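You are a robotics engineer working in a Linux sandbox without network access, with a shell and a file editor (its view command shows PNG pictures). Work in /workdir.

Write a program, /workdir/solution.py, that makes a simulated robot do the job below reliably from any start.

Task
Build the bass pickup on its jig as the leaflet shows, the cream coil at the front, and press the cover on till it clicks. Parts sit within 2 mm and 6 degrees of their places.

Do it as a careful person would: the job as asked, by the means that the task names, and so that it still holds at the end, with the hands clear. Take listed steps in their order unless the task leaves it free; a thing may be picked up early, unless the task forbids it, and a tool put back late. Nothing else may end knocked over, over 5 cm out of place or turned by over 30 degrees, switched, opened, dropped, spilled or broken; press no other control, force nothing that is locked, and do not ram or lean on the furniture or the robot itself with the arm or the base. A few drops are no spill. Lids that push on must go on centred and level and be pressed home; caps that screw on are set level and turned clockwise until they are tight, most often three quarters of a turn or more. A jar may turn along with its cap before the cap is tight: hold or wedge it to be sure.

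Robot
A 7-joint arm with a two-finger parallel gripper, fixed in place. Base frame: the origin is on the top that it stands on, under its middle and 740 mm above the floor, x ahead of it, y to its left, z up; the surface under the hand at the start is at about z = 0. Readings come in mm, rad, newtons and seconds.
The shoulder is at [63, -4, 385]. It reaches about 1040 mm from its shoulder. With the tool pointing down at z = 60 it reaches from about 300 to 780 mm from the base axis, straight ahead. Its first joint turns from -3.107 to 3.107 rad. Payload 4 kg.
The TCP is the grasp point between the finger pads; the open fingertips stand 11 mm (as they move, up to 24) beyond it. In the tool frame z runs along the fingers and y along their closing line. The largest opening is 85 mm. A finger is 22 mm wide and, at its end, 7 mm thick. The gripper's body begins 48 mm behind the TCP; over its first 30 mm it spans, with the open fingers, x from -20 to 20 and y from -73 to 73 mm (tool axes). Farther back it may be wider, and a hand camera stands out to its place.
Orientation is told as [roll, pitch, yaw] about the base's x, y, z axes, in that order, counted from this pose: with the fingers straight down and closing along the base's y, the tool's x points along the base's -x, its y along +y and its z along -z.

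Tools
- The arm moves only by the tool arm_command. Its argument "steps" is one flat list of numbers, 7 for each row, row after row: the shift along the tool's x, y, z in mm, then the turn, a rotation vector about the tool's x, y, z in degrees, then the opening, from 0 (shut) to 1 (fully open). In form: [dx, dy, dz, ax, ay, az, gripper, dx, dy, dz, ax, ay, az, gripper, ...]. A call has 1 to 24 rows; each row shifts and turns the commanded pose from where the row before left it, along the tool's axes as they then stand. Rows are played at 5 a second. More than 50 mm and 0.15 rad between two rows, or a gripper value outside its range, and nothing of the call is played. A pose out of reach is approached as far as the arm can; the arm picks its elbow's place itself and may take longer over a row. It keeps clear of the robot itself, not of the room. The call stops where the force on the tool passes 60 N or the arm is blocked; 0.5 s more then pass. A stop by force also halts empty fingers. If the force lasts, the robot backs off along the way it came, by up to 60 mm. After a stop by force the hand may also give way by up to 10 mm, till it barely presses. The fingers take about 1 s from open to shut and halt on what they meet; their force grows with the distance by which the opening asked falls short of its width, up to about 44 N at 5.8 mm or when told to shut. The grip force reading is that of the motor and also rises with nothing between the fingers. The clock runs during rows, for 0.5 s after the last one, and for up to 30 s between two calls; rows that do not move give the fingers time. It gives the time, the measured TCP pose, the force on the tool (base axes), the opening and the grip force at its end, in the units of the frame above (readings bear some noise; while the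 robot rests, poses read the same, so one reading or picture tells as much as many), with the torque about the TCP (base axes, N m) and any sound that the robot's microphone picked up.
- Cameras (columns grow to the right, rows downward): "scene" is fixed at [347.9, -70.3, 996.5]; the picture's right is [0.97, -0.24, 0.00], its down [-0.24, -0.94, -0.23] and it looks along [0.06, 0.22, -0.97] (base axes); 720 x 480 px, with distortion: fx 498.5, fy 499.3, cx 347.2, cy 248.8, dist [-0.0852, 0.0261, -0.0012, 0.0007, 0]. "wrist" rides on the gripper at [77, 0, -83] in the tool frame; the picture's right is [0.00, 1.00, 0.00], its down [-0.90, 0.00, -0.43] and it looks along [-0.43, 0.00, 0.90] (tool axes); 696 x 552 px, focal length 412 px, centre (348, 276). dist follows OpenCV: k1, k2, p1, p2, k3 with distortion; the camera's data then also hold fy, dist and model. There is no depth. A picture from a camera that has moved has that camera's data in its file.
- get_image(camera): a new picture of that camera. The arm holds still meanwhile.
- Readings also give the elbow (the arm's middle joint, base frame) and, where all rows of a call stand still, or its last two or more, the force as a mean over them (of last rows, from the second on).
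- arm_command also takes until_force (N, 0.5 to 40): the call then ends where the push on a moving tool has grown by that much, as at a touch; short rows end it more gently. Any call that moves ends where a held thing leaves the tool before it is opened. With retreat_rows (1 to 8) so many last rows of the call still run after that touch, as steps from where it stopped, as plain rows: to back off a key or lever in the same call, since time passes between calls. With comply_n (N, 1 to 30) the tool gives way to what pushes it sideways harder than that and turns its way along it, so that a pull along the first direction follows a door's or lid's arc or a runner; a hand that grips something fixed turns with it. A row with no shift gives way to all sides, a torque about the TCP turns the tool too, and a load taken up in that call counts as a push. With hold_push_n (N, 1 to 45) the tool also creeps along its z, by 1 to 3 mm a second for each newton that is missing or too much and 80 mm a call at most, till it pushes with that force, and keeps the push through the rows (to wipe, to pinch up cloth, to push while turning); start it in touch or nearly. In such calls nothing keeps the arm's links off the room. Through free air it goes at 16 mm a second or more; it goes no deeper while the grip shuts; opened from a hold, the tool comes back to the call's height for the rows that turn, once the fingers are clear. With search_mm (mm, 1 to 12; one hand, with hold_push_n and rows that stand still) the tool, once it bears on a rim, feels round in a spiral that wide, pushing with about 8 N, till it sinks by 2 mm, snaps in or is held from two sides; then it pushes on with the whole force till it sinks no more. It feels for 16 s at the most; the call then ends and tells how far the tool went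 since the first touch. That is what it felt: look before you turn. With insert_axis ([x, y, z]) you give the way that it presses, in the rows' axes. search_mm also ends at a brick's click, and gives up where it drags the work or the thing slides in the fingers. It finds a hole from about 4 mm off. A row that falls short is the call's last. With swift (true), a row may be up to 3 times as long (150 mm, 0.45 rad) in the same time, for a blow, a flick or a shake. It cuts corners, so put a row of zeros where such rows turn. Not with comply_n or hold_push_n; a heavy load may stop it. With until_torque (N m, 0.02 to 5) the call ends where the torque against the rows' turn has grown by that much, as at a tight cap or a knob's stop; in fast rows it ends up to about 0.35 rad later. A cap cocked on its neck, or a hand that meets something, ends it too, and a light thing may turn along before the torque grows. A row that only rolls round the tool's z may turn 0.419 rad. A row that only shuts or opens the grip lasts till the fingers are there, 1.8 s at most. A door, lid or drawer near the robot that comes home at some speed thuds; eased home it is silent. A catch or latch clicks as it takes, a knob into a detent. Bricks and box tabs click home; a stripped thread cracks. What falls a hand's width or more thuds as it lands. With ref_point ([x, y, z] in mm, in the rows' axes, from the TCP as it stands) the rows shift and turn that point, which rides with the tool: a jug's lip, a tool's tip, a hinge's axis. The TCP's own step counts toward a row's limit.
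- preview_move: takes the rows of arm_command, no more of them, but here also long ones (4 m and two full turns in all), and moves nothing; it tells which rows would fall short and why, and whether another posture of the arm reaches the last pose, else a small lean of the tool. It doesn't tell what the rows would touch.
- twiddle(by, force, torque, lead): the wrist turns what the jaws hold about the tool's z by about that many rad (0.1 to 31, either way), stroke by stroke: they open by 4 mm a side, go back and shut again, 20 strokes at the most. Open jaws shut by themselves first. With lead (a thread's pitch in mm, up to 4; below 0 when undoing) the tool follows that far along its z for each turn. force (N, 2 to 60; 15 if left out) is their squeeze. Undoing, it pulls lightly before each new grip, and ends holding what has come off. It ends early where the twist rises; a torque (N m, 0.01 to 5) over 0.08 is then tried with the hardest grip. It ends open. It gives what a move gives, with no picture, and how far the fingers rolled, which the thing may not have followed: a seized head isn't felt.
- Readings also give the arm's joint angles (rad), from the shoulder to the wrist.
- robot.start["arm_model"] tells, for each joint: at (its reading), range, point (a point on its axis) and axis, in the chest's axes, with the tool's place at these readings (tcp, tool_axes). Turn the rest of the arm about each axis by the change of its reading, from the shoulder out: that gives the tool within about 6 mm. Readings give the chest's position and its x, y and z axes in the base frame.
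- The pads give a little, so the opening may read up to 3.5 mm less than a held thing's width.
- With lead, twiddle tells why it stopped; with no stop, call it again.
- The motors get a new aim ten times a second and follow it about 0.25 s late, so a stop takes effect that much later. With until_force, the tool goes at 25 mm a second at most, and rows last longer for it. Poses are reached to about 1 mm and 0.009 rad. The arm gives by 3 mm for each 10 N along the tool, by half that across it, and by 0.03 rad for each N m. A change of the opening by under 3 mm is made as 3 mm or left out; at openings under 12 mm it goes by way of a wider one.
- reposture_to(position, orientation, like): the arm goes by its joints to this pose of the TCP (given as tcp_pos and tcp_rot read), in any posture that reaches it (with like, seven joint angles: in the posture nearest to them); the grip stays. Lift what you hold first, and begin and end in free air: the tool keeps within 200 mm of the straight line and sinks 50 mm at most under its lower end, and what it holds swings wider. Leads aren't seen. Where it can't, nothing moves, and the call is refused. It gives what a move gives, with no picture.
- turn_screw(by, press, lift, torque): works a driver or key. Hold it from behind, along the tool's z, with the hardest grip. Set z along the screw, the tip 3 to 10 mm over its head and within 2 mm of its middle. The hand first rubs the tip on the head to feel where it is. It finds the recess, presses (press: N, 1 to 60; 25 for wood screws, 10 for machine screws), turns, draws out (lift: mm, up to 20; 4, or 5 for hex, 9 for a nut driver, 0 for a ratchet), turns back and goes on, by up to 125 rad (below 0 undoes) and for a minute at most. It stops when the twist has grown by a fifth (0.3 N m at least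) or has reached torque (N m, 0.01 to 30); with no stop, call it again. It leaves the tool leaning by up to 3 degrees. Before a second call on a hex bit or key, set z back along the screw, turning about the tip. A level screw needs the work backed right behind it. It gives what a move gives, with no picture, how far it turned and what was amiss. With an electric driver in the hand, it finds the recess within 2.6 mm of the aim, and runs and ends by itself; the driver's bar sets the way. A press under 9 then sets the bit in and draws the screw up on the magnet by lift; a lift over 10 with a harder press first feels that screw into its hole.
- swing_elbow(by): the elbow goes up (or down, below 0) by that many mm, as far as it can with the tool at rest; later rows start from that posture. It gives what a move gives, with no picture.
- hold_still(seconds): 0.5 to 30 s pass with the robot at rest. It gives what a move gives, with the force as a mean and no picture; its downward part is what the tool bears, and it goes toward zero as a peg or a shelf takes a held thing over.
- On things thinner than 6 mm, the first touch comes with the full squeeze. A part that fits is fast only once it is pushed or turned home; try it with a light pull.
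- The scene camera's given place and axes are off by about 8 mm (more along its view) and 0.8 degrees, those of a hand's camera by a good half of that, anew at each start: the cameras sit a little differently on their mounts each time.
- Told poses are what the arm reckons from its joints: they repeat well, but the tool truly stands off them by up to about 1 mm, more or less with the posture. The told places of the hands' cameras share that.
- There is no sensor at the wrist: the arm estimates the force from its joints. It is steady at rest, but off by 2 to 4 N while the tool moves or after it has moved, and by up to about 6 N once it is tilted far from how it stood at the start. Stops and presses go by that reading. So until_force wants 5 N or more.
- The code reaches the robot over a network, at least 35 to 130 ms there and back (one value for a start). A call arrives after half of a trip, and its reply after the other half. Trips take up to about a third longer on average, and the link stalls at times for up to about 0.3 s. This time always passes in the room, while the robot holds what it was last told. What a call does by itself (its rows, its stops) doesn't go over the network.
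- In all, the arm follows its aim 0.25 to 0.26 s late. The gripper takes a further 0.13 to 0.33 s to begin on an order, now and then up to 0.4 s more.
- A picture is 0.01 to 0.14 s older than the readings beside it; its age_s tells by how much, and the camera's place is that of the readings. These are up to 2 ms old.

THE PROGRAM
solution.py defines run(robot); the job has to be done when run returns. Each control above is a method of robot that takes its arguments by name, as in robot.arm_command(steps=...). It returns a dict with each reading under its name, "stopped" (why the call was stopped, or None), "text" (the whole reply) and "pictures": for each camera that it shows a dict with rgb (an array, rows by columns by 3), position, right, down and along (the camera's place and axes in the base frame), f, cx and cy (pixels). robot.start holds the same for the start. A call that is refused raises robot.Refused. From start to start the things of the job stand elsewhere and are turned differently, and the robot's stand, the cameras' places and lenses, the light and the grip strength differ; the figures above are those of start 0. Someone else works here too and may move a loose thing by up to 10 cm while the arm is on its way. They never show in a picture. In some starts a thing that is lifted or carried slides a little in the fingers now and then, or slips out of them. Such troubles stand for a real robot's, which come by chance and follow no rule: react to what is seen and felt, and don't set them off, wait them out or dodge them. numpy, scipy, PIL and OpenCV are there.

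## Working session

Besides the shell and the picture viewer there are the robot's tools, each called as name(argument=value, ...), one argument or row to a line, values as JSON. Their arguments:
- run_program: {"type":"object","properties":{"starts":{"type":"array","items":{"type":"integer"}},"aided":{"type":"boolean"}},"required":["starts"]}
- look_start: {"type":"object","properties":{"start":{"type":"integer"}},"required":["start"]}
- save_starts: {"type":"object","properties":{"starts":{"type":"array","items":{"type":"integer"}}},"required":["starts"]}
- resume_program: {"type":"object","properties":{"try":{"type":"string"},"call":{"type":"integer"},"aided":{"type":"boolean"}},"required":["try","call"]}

Start 0 reads:
time: 0.0
tcp_pos: [393.3, 322.4, 250.4]
tcp_rot: [0.0, 0.0, 0.0]
force: [0.0, 0.0, 0.0]
torque: [0.0, 0.0, 0.0]
gripper_width: 85.2
grasp_force: 0.0
joint angles: [0.663, 0.538, -0.152, 1.681, 0.096, 0.932, 2.288]
elbow: [231.8, 127.8, 746.9]
chest position: [0.1, -0.1, 384.7]
chest axes: [[1.0, 0.0, 0.0], [0.0, 1.0, 0.0], [0.0, 0.0, 1.0]]
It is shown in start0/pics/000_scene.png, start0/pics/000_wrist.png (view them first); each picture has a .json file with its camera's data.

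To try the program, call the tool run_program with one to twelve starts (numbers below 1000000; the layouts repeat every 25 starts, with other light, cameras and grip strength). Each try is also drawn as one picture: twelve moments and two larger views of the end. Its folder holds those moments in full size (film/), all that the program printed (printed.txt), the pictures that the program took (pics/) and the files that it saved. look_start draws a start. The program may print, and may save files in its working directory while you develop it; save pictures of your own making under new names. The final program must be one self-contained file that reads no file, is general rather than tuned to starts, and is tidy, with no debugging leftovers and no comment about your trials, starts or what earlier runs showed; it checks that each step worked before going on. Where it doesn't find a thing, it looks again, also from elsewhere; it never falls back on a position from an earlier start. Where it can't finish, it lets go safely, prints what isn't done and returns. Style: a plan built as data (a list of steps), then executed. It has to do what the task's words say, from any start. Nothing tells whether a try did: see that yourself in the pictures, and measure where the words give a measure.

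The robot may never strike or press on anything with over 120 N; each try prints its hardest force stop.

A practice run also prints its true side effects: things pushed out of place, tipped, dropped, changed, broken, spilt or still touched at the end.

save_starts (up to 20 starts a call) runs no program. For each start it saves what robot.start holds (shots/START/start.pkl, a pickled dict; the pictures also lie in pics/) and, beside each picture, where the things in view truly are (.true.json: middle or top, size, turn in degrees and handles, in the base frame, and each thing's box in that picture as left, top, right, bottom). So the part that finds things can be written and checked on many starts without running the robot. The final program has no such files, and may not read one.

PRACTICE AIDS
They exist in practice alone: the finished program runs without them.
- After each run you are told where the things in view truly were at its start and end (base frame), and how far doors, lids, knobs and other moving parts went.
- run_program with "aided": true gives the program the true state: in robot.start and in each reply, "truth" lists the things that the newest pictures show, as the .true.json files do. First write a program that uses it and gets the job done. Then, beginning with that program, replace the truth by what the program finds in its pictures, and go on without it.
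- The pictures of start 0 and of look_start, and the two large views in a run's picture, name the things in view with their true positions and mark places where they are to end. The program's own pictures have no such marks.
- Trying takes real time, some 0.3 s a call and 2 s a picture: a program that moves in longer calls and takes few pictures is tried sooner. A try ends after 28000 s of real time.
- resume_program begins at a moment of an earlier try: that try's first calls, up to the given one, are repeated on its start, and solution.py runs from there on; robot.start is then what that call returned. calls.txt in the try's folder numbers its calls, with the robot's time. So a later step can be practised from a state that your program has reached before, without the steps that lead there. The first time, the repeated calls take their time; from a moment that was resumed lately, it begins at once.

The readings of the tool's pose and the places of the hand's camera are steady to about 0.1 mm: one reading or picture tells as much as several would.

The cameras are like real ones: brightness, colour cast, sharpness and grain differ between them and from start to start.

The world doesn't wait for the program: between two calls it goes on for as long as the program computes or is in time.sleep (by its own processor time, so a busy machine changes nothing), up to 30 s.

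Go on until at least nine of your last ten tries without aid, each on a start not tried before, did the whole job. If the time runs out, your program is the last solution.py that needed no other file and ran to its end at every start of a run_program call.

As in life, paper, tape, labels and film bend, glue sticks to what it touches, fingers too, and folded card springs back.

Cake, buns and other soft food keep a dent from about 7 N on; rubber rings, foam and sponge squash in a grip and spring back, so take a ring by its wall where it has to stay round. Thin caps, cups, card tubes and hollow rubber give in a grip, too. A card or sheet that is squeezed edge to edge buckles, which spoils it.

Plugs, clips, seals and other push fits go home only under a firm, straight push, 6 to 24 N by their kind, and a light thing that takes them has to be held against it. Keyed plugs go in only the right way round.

```bash
cd /workdir; ls -laR . | head -50; cat start0/pics/*.json
```

```text
.:
total 16
drwxr-xr-x  4 agent agent 4096 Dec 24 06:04 .
drwxr-xr-x 22 root  root  4096 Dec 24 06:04 ..
drwxr-xr-x  2 agent agent 4096 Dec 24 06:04 pics
drwxr-xr-x  3 agent agent 4096 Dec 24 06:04 start0

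./pics:
total 8
drwxr-xr-x 2 agent agent 4096 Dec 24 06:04 .
drwxr-xr-x 4 agent agent 4096 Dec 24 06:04 ..

./start0:
total 12
drwxr-xr-x 3 agent agent 4096 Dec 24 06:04 .
drwxr-xr-x 4 agent agent 4096 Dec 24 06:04 ..
drwxr-xr-x 2 agent agent 4096 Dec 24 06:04 pics

./start0/pics:
total 1000
drwxr-xr-x 2 agent agent   4096 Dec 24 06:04 .
drwxr-xr-x 3 agent agent   4096 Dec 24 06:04 ..
-rw-r--r-- 1 agent agent    273 Jan  1  1970 000_scene.json
-rw-r--r-- 1 agent agent 420190 Jan  1  1970 000_scene.png
-rw-r--r-- 1 agent agent    193 Jan  1  1970 000_wrist.json
-rw-r--r-- 1 agent agent 582904 Jan  1  1970 000_wrist.png
{"position": [347.9, -70.3, 996.5], "right": [0.9702, -0.2422, 0.0], "down": [-0.2356, -0.9441, -0.2307], "along": [0.0559, 0.2238, -0.973], "f": 498.5, "cx": 347.2, "cy": 248.8, "fy": 499.3, "dist": [-0.0852, 0.0261, -0.0012, 0.0007, 0], "model": "radial", "age_s": 0.039}{"position": [318.0, 322.3, 333.8], "right": [0.0017, 1.0, 0.0003], "down": [0.9028, -0.0018, 0.4301], "along": [0.4301, -0.0004, -0.9028], "f": 412.1, "cx": 348.0, "cy": 276.0, "age_s": 0.046}
```

View /workdir/start0/pics/000_scene.png

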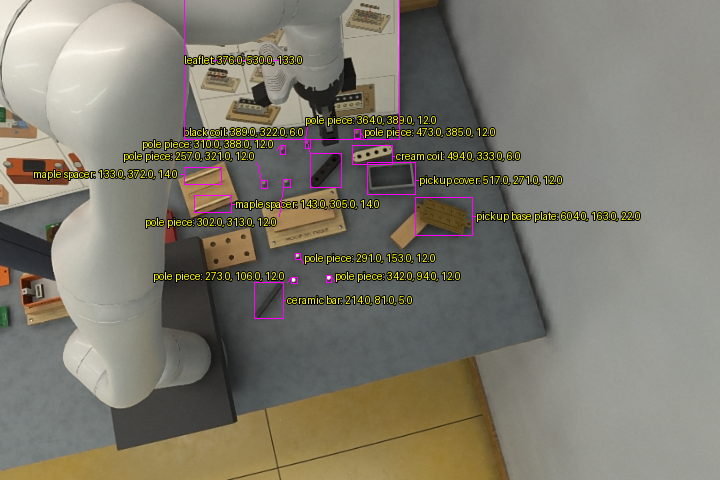

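View /workdir/start0/pics/000_wrist.png

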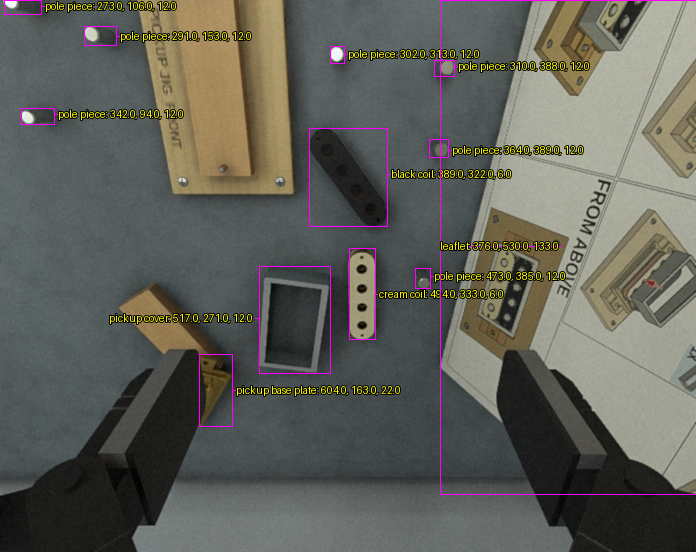

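save_starts(
  starts=[0,1,2,3,4,5,6,7,8,9,10,11,12],
)

```text
shots/0: start.pkl, pics/000_scene.true.json, pics/000_wrist.true.json
shots/1: start.pkl, pics/000_scene.true.json, pics/000_wrist.true.json
shots/2: start.pkl, pics/000_scene.true.json, pics/000_wrist.true.json
shots/3: start.pkl, pics/000_scene.true.json, pics/000_wrist.true.json
shots/4: start.pkl, pics/000_scene.true.json, pics/000_wrist.true.json
shots/5: start.pkl, pics/000_scene.true.json, pics/000_wrist.true.json
shots/6: start.pkl, pics/000_scene.true.json, pics/000_wrist.true.json
shots/7: start.pkl, pics/000_scene.true.json, pics/000_wrist.true.json
shots/8: start.pkl, pics/000_scene.true.json, pics/000_wrist.true.json
shots/9: start.pkl, pics/000_scene.true.json, pics/000_wrist.true.json
shots/10: start.pkl, pics/000_scene.true.json, pics/000_wrist.true.json
shots/11: start.pkl, pics/000_scene.true.json, pics/000_wrist.true.json
shots/12: start.pkl, pics/000_scene.true.json, pics/000_wrist.true.json
```

look_start(
  start=1,
)

```text
time: 0.0
tcp_pos: [542.6, 36.1, 326.8]
tcp_rot: [0.0, -0.002, 0.002]
force: [0.0, 0.0, 0.0]
torque: [0.0, 0.0, 0.0]
gripper_width: 85.1
grasp_force: 0.1
joint angles: [-0.475, 0.668, -0.963, 1.468, 0.559, 1.295, 2.604]
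elbow: [284.0, -124.9, 718.0]
chest position: [0.2, -0.2, 384.8]
chest axes: [[1.0, 0.0, 0.0], [0.0, 1.0, 0.0], [0.0, 0.0, 1.0]]
pictures: runs/002_start1/pics/000_scene.png, runs/002_start1/pics/000_wrist.png
```

```bash
cd /workdir; cat shots/0/pics/000_scene.true.json; echo; python3 -c "
import pickle
s=pickle.load(open('shots/0/start.pkl','rb'))
for k,v in s.items():
    if k!='pictures': print(k,':',v)
for k,v in s['pictures'].items():
    print(k,{a:(b if a!='rgb' else b.shape) for a,b in v.items()})
"; nproc; free -g; python3 -V; pip list 2>/dev/null
```

```text
{"time_s": 0.0, "things": [{"name": "pickup base plate", "centre": [604.0, 163.0, 22.0], "size": [126.0, 55.0, 19.0], "yaw": 151.0, "tilt": 13, "foot_top_z": [-3.0, 47.0], "box": [415, 197, 472, 235]}, {"name": "ceramic bar", "centre": [214.0, 81.0, 5.0], "size": [81.0, 10.0, 10.0], "yaw": -139.0, "tilt": 0, "foot_top_z": [0.0, 10.0], "box": [254, 282, 283, 318]}, {"name": "maple spacer", "centre": [143.0, 305.0, 14.0], "size": [81.0, 5.0, 10.0], "yaw": 8.0, "tilt": 0, "foot_top_z": [9.0, 19.0], "box": [194, 195, 231, 212]}, {"name": "cream coil", "centre": [494.0, 333.0, 6.0], "size": [87.0, 22.0, 11.0], "yaw": 1.0, "tilt": 0, "foot_top_z": [0.0, 11.0], "box": [352, 145, 392, 164]}, {"name": "maple spacer", "centre": [133.0, 372.0, 14.0], "size": [81.0, 5.0, 10.0], "yaw": 8.0, "tilt": 0, "foot_top_z": [9.0, 19.0], "box": [184, 167, 221, 184]}, {"name": "black coil", "centre": [389.0, 322.0, 6.0], "size": [87.0, 22.0, 11.0], "yaw": 36.0, "tilt": 0, "foot_top_z": [0.0, 11.0], "box": [310, 153, 341, 187]}, {"name": "pole piece", "centre": [257.0, 321.0, 12.0], "size": [10.0, 10.0, 23.0], "yaw": 22.0, "tilt": 0, "foot_top_z": [0.0, 23.0], "box": [261, 180, 267, 188]}, {"name": "pole piece", "centre": [291.0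, 153.0, 12.0], "size": [10.0, 10.0, 23.0], "yaw": 144.0, "tilt": 0, "foot_top_z": [0.0, 23.0], "box": [295, 253, 300, 259]}, {"name": "pole piece", "centre": [364.0, 389.0, 12.0], "size": [10.0, 10.0, 23.0], "yaw": 21.0, "tilt": 0, "foot_top_z": [0.0, 23.0], "box": [305, 139, 310, 148]}, {"name": "pole piece", "centre": [342.0, 94.0, 12.0], "size": [10.0, 10.0, 23.0], "yaw": -95.0, "tilt": 0, "foot_top_z": [0.0, 23.0], "box": [326, 275, 331, 282]}, {"name": "pole piece", "centre": [273.0, 106.0, 12.0], "size": [10.0, 10.0, 23.0], "yaw": -124.0, "tilt": 0, "foot_top_z": [0.0, 23.0], "box": [291, 277, 297, 283]}, {"name": "pole piece", "centre": [310.0, 388.0, 12.0], "size": [10.0, 10.0, 23.0], "yaw": -11.0, "tilt": 0, "foot_top_z": [0.0, 23.0], "box": [280, 145, 285, 154]}, {"name": "pole piece", "centre": [473.0, 385.0, 12.0], "size": [10.0, 10.0, 23.0], "yaw": -45.0, "tilt": 0, "foot_top_z": [0.0, 23.0], "box": [354, 129, 360, 138]}, {"name": "pole piece", "centre": [302.0, 313.0, 12.0], "size": [10.0, 10.0, 23.0], "yaw": 65.0, "tilt": 0, "foot_top_z": [0.0, 23.0], "box": [283, 179, 290, 187]}, {"name": "pickup cover", "centre": [517.0, 271.0, 12.0], "size": [93.0, 54.0, 23.0], "yaw": -9.0, "tilt": 0, "foot_top_z": [0.0, 23.0], "box": [367, 162, 415, 194]}, {"name": "leaflet", "centre": [376.0, 530.0, 133.0], "size": [420.0, 193.0, 265.0], "yaw": -6.0, "tilt": 0, "foot_top_z": [0.0, 265.0], "box": [184, -13, 399, 139]}]}
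stopped : None
text : time: 0.0
tcp_pos: [393.3, 322.4, 250.4]
tcp_rot: [0.0, 0.0, 0.0]
force: [0.0, 0.0, 0.0]
torque: [0.0, 0.0, 0.0]
gripper_width: 85.2
grasp_force: 0.0
joint angles: [0.663, 0.538, -0.152, 1.681, 0.096, 0.932, 2.288]
elbow: [231.8, 127.8, 746.9]
chest position: [0.1, -0.1, 384.7]
chest axes: [[1.0, 0.0, 0.0], [0.0, 1.0, 0.0], [0.0, 0.0, 1.0]]
time : 0.0
tcp_pos : [393.3, 322.4, 250.4]
tcp_rot : [0.0, 0.0, 0.0]
force : [0.0, 0.0, 0.0]
torque : [0.0, 0.0, 0.0]
gripper_width : 85.2
grasp_force : 0.0
joint angles : [0.663, 0.538, -0.152, 1.681, 0.096, 0.932, 2.288]
elbow : [231.8, 127.8, 746.9]
chest position : [0.1, -0.1, 384.7]
chest axes : [[1.0, 0.0, 0.0], [0.0, 1.0, 0.0], [0.0, 0.0, 1.0]]
arm_model : {'at': [0.66392, 0.53704, -0.15202, 1.6804, 0.09687, 0.93218, 2.28813], 'range': [[-3.05433, 3.05433], [-2.19911, 2.19911], [-3.05433, 3.05433], [0.03491, 2.53073], [-3.05433, 3.05433], [-2.04204, 2.04204], [-3.05433, 3.05433]], 'point': [[60.0, 0.0, -128.3], [63.3, -4.2, 0.0], [152.0, 57.1, 180.8], [232.2, 127.8, 362.1], [337.8, 258.2, 238.2], [393.6, 322.4, 175.0], [393.4, 322.4, 7.6]], 'axis': [[0.0, 0.0, 1.0], [-0.6162, 0.7876, 0.0], [-0.4029, -0.3152, -0.8592], [-0.7116, 0.6983, 0.0775], [-0.5281, -0.6043, 0.5966], [-0.7531, 0.658, -0.0001], [0.0003, 0.0005, 1.0]], 'slides': [False, False, False, False, False, False, False], 'tcp': [393.4, 322.3, -134.5], 'tool_axes': [[-1.0, 0.0007, 0.0003], [0.0007, 1.0, -0.0005], [-0.0003, -0.0005, -1.0]]}
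scene {'position': array([347.9, -70.3, 996.5]), 'right': array([ 0.9702, -0.2422,  0.    ]), 'down': array([-0.2356, -0.9441, -0.2307]), 'along': array([ 0.0559,  0.2238, -0.973 ]), 'f': 498.5, 'cx': 347.2, 'cy': 248.8, 'fy': 499.3, 'dist': array([-0.0852,  0.0261, -0.0012,  0.0007,  0.    ]), 'model': 'radial', 'age_s': 0.039, 'rgb': (480, 720, 3)}
wrist {'position': array([318. , 322.3, 333.8]), 'right': array([1.7e-03, 1.0e+00, 3.0e-04]), 'down': array([ 0.9028, -0.0018,  0.4301]), 'along': array([ 4.301e-01, -4.000e-04, -9.028e-01]), 'f': 412.1, 'cx': 348.0, 'cy': 276.0, 'age_s': 0.046, 'rgb': (552, 696, 3)}
2
               total        used        free      shared  buff/cache   available
Mem:               3           0           3           0           0           3
Swap:              0           0           0
Python 3.13.15
```

View /workdir/runs/002_start1/pics/000_scene.png

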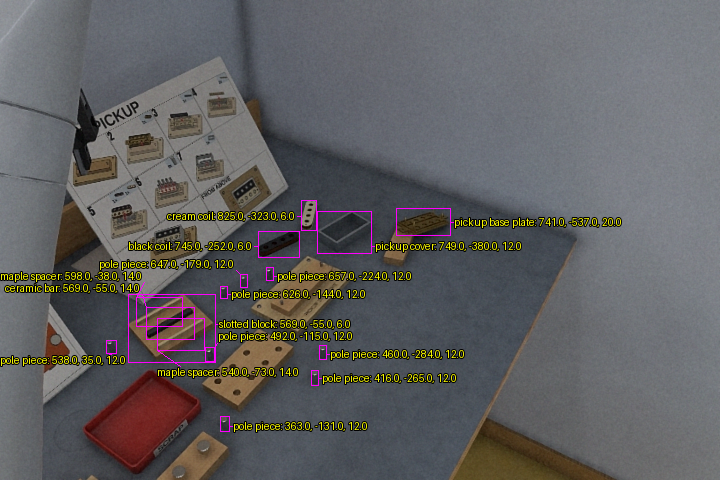

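View /workdir/runs/002_start1/pics/000_wrist.png

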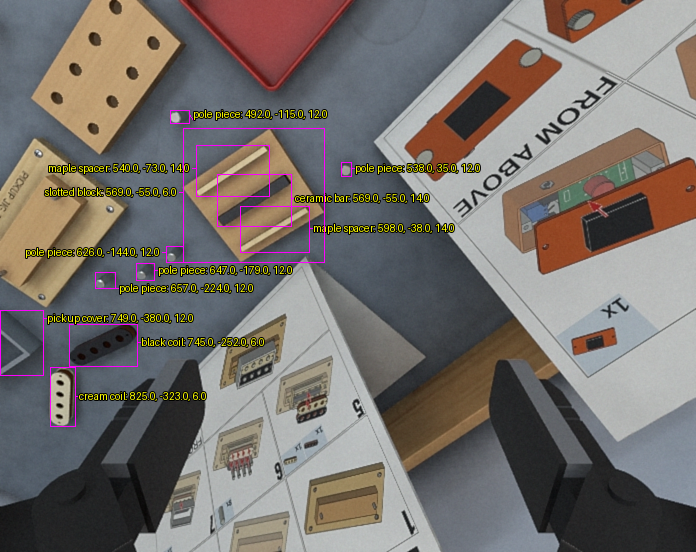

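save_starts(
  starts=[13,14,15,16,17,18,19,20,21,22,23,24],
)

```text
shots/13: start.pkl, pics/000_scene.true.json, pics/000_wrist.true.json
shots/14: start.pkl, pics/000_scene.true.json, pics/000_wrist.true.json
shots/15: start.pkl, pics/000_scene.true.json, pics/000_wrist.true.json
shots/16: start.pkl, pics/000_scene.true.json, pics/000_wrist.true.json
shots/17: start.pkl, pics/000_scene.true.json, pics/000_wrist.true.json
shots/18: start.pkl, pics/000_scene.true.json, pics/000_wrist.true.json
shots/19: start.pkl, pics/000_scene.true.json, pics/000_wrist.true.json
shots/20: start.pkl, pics/000_scene.true.json, pics/000_wrist.true.json
shots/21: start.pkl, pics/000_scene.true.json, pics/000_wrist.true.json
shots/22: start.pkl, pics/000_scene.true.json, pics/000_wrist.true.json
shots/23: start.pkl, pics/000_scene.true.json, pics/000_wrist.true.json
shots/24: start.pkl, pics/000_scene.true.json, pics/000_wrist.true.json
```

```bash
cd /workdir; mkdir -p tmp; cat > tmp/mont.py <<'E'
import pickle,cv2,numpy as np,sys
for cam in ['scene','wrist']:
  for g in range(0,25,6):
    ims=[]
    for i in range(g,g+6):
        if i<25:
            s=pickle.load(open(f'shots/{i}/start.pkl','rb'))
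            im=s['pictures'][cam]['rgb'][:,:,::-1].copy()
            cv2.putText(im,str(i),(10,30),0,1,(0,255,255),2)
        else: im=np.zeros_like(im)
        ims.append(im)
    m=np.vstack([np.hstack(ims[0:2]),np.hstack(ims[2:4]),np.hstack(ims[4:6])])
    cv2.imwrite(f'tmp/m_{cam}_{g}.jpg',m,[1,92])
E
python3 tmp/mont.py; python3 - <<'E'
import json,pickle
for i in range(25):
    s=pickle.load(open(f'/workdir/shots/{i}/start.pkl','rb'))
    T={}
    for c in ['scene','wrist']:
        for t in json.load(open(f'/workdir/shots/{i}/pics/000_{c}.true.json'))['things']:
            T[(t['name'],tuple(t['centre']))]=t
    print(i,s['tcp_pos'],s['tcp_rot'],s['pictures']['scene']['position'],s['pictures']['scene']['rgb'].shape,s['pictures']['wrist']['rgb'].shape,round(s['pictures']['wrist']['f']))
    print('   ','; '.join(f"{t['name'].replace('pickup ','').replace('pole piece','p').replace('maple ','')} {[int(x) for x in t['centre']]}"+(f" y{int(t['yaw'])}" if t['name']!='pole piece' else '')+(f" t{t['tilt']}" if t['tilt'] else '') for k,t in sorted(T.items())).replace(', ',','))
E
```

```text
0 [393.3, 322.4, 250.4] [0.0, 0.0, 0.0] [347.9 -70.3 996.5] (480, 720, 3) (552, 696, 3) 412
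    black coil [389,322,6] y36; ceramic bar [214,81,5] y-139; cream coil [494,333,6] y1; leaflet [376,530,133] y-6; spacer [133,372,14] y8; spacer [143,305,14] y8; base plate [604,163,22] y151 t13; cover [517,271,12] y-9; p [257,321,12]; p [273,106,12]; p [291,153,12]; p [302,313,12]; p [310,388,12]; p [342,94,12]; p [364,389,12]; p [473,385,12]
1 [542.6, 36.1, 326.8] [0.0, -0.002, 0.002] [-104.6 -187.8  669.3] (480, 720, 3) (552, 696, 3) 412
    black coil [745,-252,6] y-64; ceramic bar [569,-55,14] y-59; cream coil [825,-323,6] y-18; spacer [540,-73,14] y-59; spacer [598,-38,14] y-59; base plate [741,-537,20] y-64 t11; cover [749,-380,12] y-57; p [363,-131,12]; p [416,-265,12]; p [460,-284,12]; p [492,-115,12]; p [538,35,12]; p [626,-144,12]; p [647,-179,12]; p [657,-224,12]; slotted block [569,-55,6] y-59
2 [279.0, -444.9, 352.0] [0.002, 0.0, 0.0] [-207.4    2.2  800.7] (480, 720, 3) (552, 696, 3) 412
    black coil [364,-543,6] y-96; ceramic bar [101,-507,5] y42; cream coil [360,-708,6] y-131; spacer [254,-335,14] y-81; spacer [321,-324,14] y-81; base plate [13,-687,18] y31 t8; cover [223,-746,12] y-70; p [-4,-292,12]; p [150,-639,12]; p [155,-562,12]; p [162,-290,5] t90; p [257,-633,12]; p [308,-533,12]; p [318,-569,12]; p [389,-476,12]; slotted block [288,-329,6] y-81
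3 [284.8, -358.9, 357.4] [0.0, 0.0, 0.002] [ -59.1 -389.5  940.8] (480, 720, 3) (552, 696, 3) 412
    black coil [311,-381,6] y-84; ceramic bar [45,-328,5] y130; cream coil [388,-510,6] y-110; leaflet [546,-361,133] y-95; spacer [263,-151,14] y-90; spacer [331,-152,14] y-90; base plate [152,-593,22] y176 t13; cover [300,-530,12] y-84; p [82,-207,12]; p [123,-298,12]; p [241,-505,12]; p [310,-261,12]; p [329,-307,12]; p [360,-235,12]; p [374,-323,12]; p [395,-362,12]
4 [471.8, -245.0, 295.0] [0.0, -0.002, 0.0] [ 529.4 -515.8 1017.3] (480, 720, 3) (552, 696, 3) 412
    black coil [767,-252,6] y-67; ceramic bar [402,-340,5] y7; cream coil [857,-315,6] y-63; spacer [545,-138,14] y-45; spacer [593,-90,14] y-45; base plate [737,-238,18] y142 t11; cover [829,-420,12] y-40; pole block [491,-208,8] y-45; p [441,-399,12]; p [513,-382,12]; p [515,-309,12]; p [526,-177,12]; p [579,-402,12]; p [591,-137,21]; p [655,-135,12]; p [658,-176,12]
5 [512.6, -263.3, 275.8] [0.0, 0.0, 0.0] [-156.   -23.1  860.6] (480, 720, 3) (552, 696, 3) 412
    black coil [341,-362,6] y73; ceramic bar [137,-480,5] y71; cream coil [358,-590,6] y-109; spacer [293,-239,14] y-90; spacer [361,-239,14] y-90; base plate [118,-673,10] y59; cover [283,-611,12] y-98; p [26,-314,12]; p [40,-411,12]; p [62,-551,12]; p [104,-288,12]; p [157,-370,12]; p [250,-317,12]; p [251,-533,12]; p [430,-255,12]; slotted block [327,-239,6] y-90
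6 [391.8, -301.3, 273.5] [0.0, 0.0, -0.002] [-474.5 -339.5  782.5] (480, 720, 3) (552, 696, 3) 412
    black coil [645,-198,6] y-37; ceramic bar [477,-351,5] y7; cream coil [863,-378,6] y114; spacer [519,-120,14] y-42; spacer [564,-69,14] y-42; base plate [548,-458,26] y176; cover [746,-401,12] y-43; pole block [455,-173,8] y-45; p [439,-314,12]; p [465,-120,12]; p [497,-277,12]; p [641,-140,12]; p [682,-357,12]; p [701,-256,12]; p [728,-204,12]; p [817,-289,12]
7 [502.4, 206.5, 339.8] [0.0, 0.0, 0.0] [-141.1  -62.2  790.8] (480, 720, 3) (552, 696, 3) 412
    black coil [393,343,6] y-111; cream coil [484,394,6] y0; leaflet [369,549,133] y-5; spacer [148,286,14] y0; spacer [148,354,14] y0; base plate [481,100,10] y-145; cover [512,309,12] y10; plate block [495,180,8] y0; p [203,387,12]; p [259,328,12]; p [275,381,12]; p [310,393,12]; p [324,293,12]; p [378,156,12]
8 [523.2, -146.4, 323.2] [0.0, 0.0, 0.0] [ -75.3 -272.6  699.7] (480, 720, 3) (552, 696, 3) 412
    black coil [693,-208,6] y78; ceramic bar [593,-161,5] y44; cream coil [762,-272,6] y-70; spacer [513,-88,14] y-57; spacer [570,-51,14] y-57; base plate [683,-529,18] y38 t8; cover [757,-387,12] y-43; pole block [455,-173,8] y-45; p [330,-308,12]; p [430,-291,12]; p [450,-351,12]; p [459,-310,12]; p [510,-407,12]; p [619,-411,12]; p [628,-174,12]; p [684,-132,12]
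9 [421.5, 199.6, 314.9] [0.002, 0.0, -0.001] [109.2  24.2 949.4] (480, 720, 3) (552, 696, 3) 412
    black coil [365,347,6] y-75; ceramic bar [317,51,5] y7; cream coil [450,337,6] y-13; spacer [132,358,14] y1; spacer [134,290,14] y1; base plate [359,99,10] y180; cover [527,241,12] y0; plate block [495,180,8] y0; p [138,264,12]; p [152,325,21]; p [215,327,12]; p [284,397,12]; p [302,366,12]; p [438,232,12]; p [460,335,12]; p [466,385,12]
10 [473.9, -294.9, 327.6] [0.0, 0.0, 0.0] [-131.2 -198.5  691.2] (480, 720, 3) (552, 696, 3) 412
    black coil [669,-165,6] y-29; ceramic bar [553,-65,14] y-31; cream coil [805,-240,6] y-28; spacer [535,-94,14] y-31; spacer [570,-36,14] y-31; base plate [537,-445,10] y74; cover [767,-377,12] y-38; pole block [455,-173,8] y-45; p [380,-256,12]; p [448,-365,12]; p [480,-352,12]; p [480,21,12]; p [501,-325,12]; p [503,-283,12]; p [681,-272,12]; p [728,-240,12]
11 [350.0, -415.2, 336.6] [-0.002, 0.0, 0.002] [-190.7 -374.8  585.6] (480, 720, 3) (552, 696, 3) 412
    black coil [734,-189,6] y-166; ceramic bar [659,-133,5] y-128; cream coil [857,-285,6] y-59; spacer [519,-115,14] y-45; spacer [567,-66,14] y-45; base plate [621,-529,18] y-117 t9; cover [753,-430,12] y-48; pole block [455,-173,8] y-45; p [337,-215,12]; p [426,-359,12]; p [469,-272,12]; p [471,-115,12]; p [499,-337,12]; p [514,-397,12]; p [618,-31,12]; p [684,-70,12]
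12 [245.8, -388.5, 332.6] [0.0, 0.0, 0.0] [ 341.9 -306.3  961.8] (480, 720, 3) (552, 696, 3) 412
    black coil [700,-249,6] y-45; ceramic bar [664,-138,5] y-29; cream coil [817,-290,6] y-48; spacer [505,-104,14] y-55; spacer [560,-65,14] y-55; base plate [723,-547,10] y-156; cover [737,-380,12] y-33; p [453,-346,12]; p [488,-338,12]; p [516,-390,12]; p [558,-397,12]; p [561,-347,12]; p [602,-164,12]; p [613,-410,12]; p [651,-197,12]; thumb screw [323,-104,20] y-45
13 [446.2, -274.4, 357.7] [0.0, 0.0, 0.0] [ 76.8 163.3 678.8] (480, 720, 3) (552, 696, 3) 412
    black coil [599,-138,6] y-151; ceramic bar [442,-294,5] y-29; cream coil [756,-286,6] y-45; spacer [508,-97,14] y-47; spacer [558,-50,14] y-47; base plate [581,-469,10] y-89; cover [722,-387,12] y-59; pole block [455,-173,8] y-45; p [377,-288,12]; p [377,-198,12]; p [454,-93,12]; p [459,-255,12]; p [528,-344,12]; p [658,-188,12]; p [687,-213,12]; p [710,-192,12]
14 [395.6, -381.9, 318.8] [0.0, 0.0, 0.0] [-103.  -376.2  722.5] (480, 720, 3) (552, 696, 3) 412
    black coil [717,-201,6] y-117; ceramic bar [506,-393,5] y-117; cream coil [876,-329,6] y87; spacer [567,-128,14] y-33; spacer [604,-71,14] y-33; base plate [601,-437,10] y47; cover [765,-395,12] y-50; pole block [491,-208,8] y-45; p [349,-246,12]; p [417,-272,12]; p [461,-360,12]; p [497,-300,12]; p [559,-358,12]; p [627,-184,12]; p [670,-161,12]; p [775,-303,12]
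15 [509.5, 188.0, 293.9] [0.0, 0.0, 0.0] [ 498.9 -635.6 1068.1] (480, 720, 3) (552, 696, 3) 412
    black coil [692,-222,6] y130; ceramic bar [646,-123,5] y-43; cream coil [785,-277,6] y-55; leaflet [434,278,133] y-45; spacer [519,-109,14] y-41; spacer [564,-58,14] y-41; base plate [477,-260,21] y39 t13; cover [760,-374,12] y-49; p [284,-285,12]; p [371,-306,12]; p [422,-340,12]; p [494,35,12]; p [581,-379,12]; p [668,-258,12]; p [719,-506,12]; p [734,-199,12]
16 [505.0, -202.0, 348.0] [0.0, -0.002, 0.0] [ -46.1 -180.8  777.8] (480, 720, 3) (552, 696, 3) 412
    black coil [657,-202,6] y87; ceramic bar [769,-247,5] y151; cream coil [841,-328,6] y-169; spacer [491,-119,14] y-43; spacer [537,-69,14] y-43; base plate [523,-327,16] y159 t8; cover [737,-376,12] y-62; pole block [455,-173,8] y-45; p [413,-247,12]; p [446,-400,12]; p [494,30,12]; p [515,1,12]; p [567,-167,12]; p [616,-37,12]; p [624,-128,12]; p [718,-270,12]
17 [521.8, 155.8, 293.7] [0.002, -0.002, -0.002] [-221.2 -221.   669.3] (480, 720, 3) (552, 696, 3) 412
    black coil [677,-171,6] y-171; ceramic bar [626,-129,5] y-150; cream coil [769,-292,6] y147; leaflet [434,278,133] y-45; spacer [519,-115,14] y-45; spacer [567,-66,14] y-45; base plate [620,-435,10] y-34; cover [769,-396,12] y-46; p [352,-253,12]; p [360,-301,12]; p [443,-264,12]; p [467,-338,12]; p [469,-283,12]; p [507,-348,12]; p [533,13,12]; p [554,-101,21]
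18 [270.5, -331.0, 252.7] [0.0, 0.0, 0.002] [ 324.4 -490.8  939.5] (480, 720, 3) (552, 696, 3) 412
    black coil [687,-228,6] y-42; ceramic bar [594,-173,5] y155; cream coil [787,-294,6] y-31; spacer [513,-118,14] y-44; spacer [561,-69,14] y-44; base plate [689,-494,21] y162 t16; cover [727,-356,12] y-44; p [373,-193,12]; p [436,-322,12]; p [606,-432,12]; p [658,-95,12]; p [676,-162,12]; p [682,-249,12]; p [713,-154,12]; p [728,-207,12]; thumb screw [323,-104,20] y-45
19 [241.7, -429.2, 343.6] [0.002, 0.0, 0.0] [ 548.7 -606.1  982.4] (480, 720, 3) (552, 696, 3) 412
    black coil [734,-253,6] y-55; ceramic bar [426,-311,5] y-179; cream coil [839,-310,6] y-65; spacer [511,-118,14] y-44; spacer [559,-70,14] y-44; base plate [855,-357,20] y111 t9; cover [745,-394,12] y-53; p [358,-263,12]; p [483,-344,12]; p [520,-365,12]; p [626,-151,12]; p [650,-187,12]; p [690,-190,12]; p [704,-139,12]; p [730,-174,12]
20 [-38.5, -457.9, 314.3] [0.002, 0.0, 0.002] [-411.9   -1.8  644.9] (480, 720, 3) (552, 696, 3) 412
    black coil [319,-579,6] y92; ceramic bar [352,-431,5] y168; cream coil [396,-708,6] y-114; spacer [264,-327,14] y-92; spacer [332,-330,14] y-92; base plate [87,-468,10] y-102; cover [305,-728,12] y-88; pole block [200,-344,8] y-90; p [19,-283,12]; p [63,-657,12]; p [96,-338,12]; p [304,-623,12]; p [388,-314,12]; p [390,-555,12]; p [393,-514,12]; p [471,-318,12]
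21 [38.0, 458.3, 337.3] [0.0, 0.0, 0.0] [435.3 226.1 916.2] (480, 720, 3) (552, 696, 3) 412
    black coil [45,516,6] y58; ceramic bar [133,641,5] y-166; cream coil [248,667,6] y140; spacer [-72,429,14] y46; spacer [-23,382,14] y46; base plate [344,501,21] y20 t28; cover [191,588,12] y-145; p [-17,338,12]; p [24,444,12]; p [45,580,12]; p [85,225,12]; p [185,402,12]; p [191,266,12]; p [222,380,12]; p [225,326,12]; slotted block [-47,406,6] y46
22 [482.1, 115.0, 299.2] [0.0, -0.002, 0.0] [-256.3 -148.9  622.2] (480, 720, 3) (552, 696, 3) 412
    black coil [684,-221,6] y-42; ceramic bar [542,-120,14] y-45; cream coil [849,-313,6] y-38; leaflet [434,278,133] y-45; spacer [518,-144,14] y-45; spacer [567,-97,14] y-45; base plate [535,-421,10] y-121; cover [792,-368,12] y165; p [495,-312,12]; p [600,-50,12]; p [604,-197,12]; p [654,-157,12]; p [665,-105,12]; p [713,-151,12]; p [731,-320,12]; p [734,-271,12]
23 [532.5, -109.2, 295.1] [-0.002, 0.0, 0.0] [  42.8 -106.7  834.6] (480, 720, 3) (552, 696, 3) 412
    black coil [659,-148,6] y-52; ceramic bar [483,-335,5] y-149; cream coil [805,-314,6] y101; spacer [519,-115,14] y-45; spacer [567,-66,14] y-45; base plate [537,-421,10] y-38; cover [770,-400,12] y-59; p [400,-335,12]; p [432,-327,12]; p [449,-255,12]; p [452,-85,12]; p [478,-467,12]; p [572,22,12]; p [688,-211,12]; p [761,-265,12]; slotted block [543,-91,6] y-45
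24 [504.0, -204.3, 313.1] [0.001, -0.002, 0.0] [ 640.8 -600.9  944.5] (480, 720, 3) (552, 696, 3) 412
    black coil [635,-181,6] y-163; ceramic bar [706,-192,5] y-127; cream coil [811,-336,6] y-39; spacer [519,-115,14] y-45; spacer [567,-66,14] y-45; base plate [641,-496,10] y156; cover [755,-368,12] y-51; pole block [455,-173,8] y-45; p [290,-205,12]; p [524,13,12]; p [571,-172,12]; p [580,-384,12]; p [603,-152,12]; p [639,-84,12]; p [697,-263,12]; p [756,-206,12]
```

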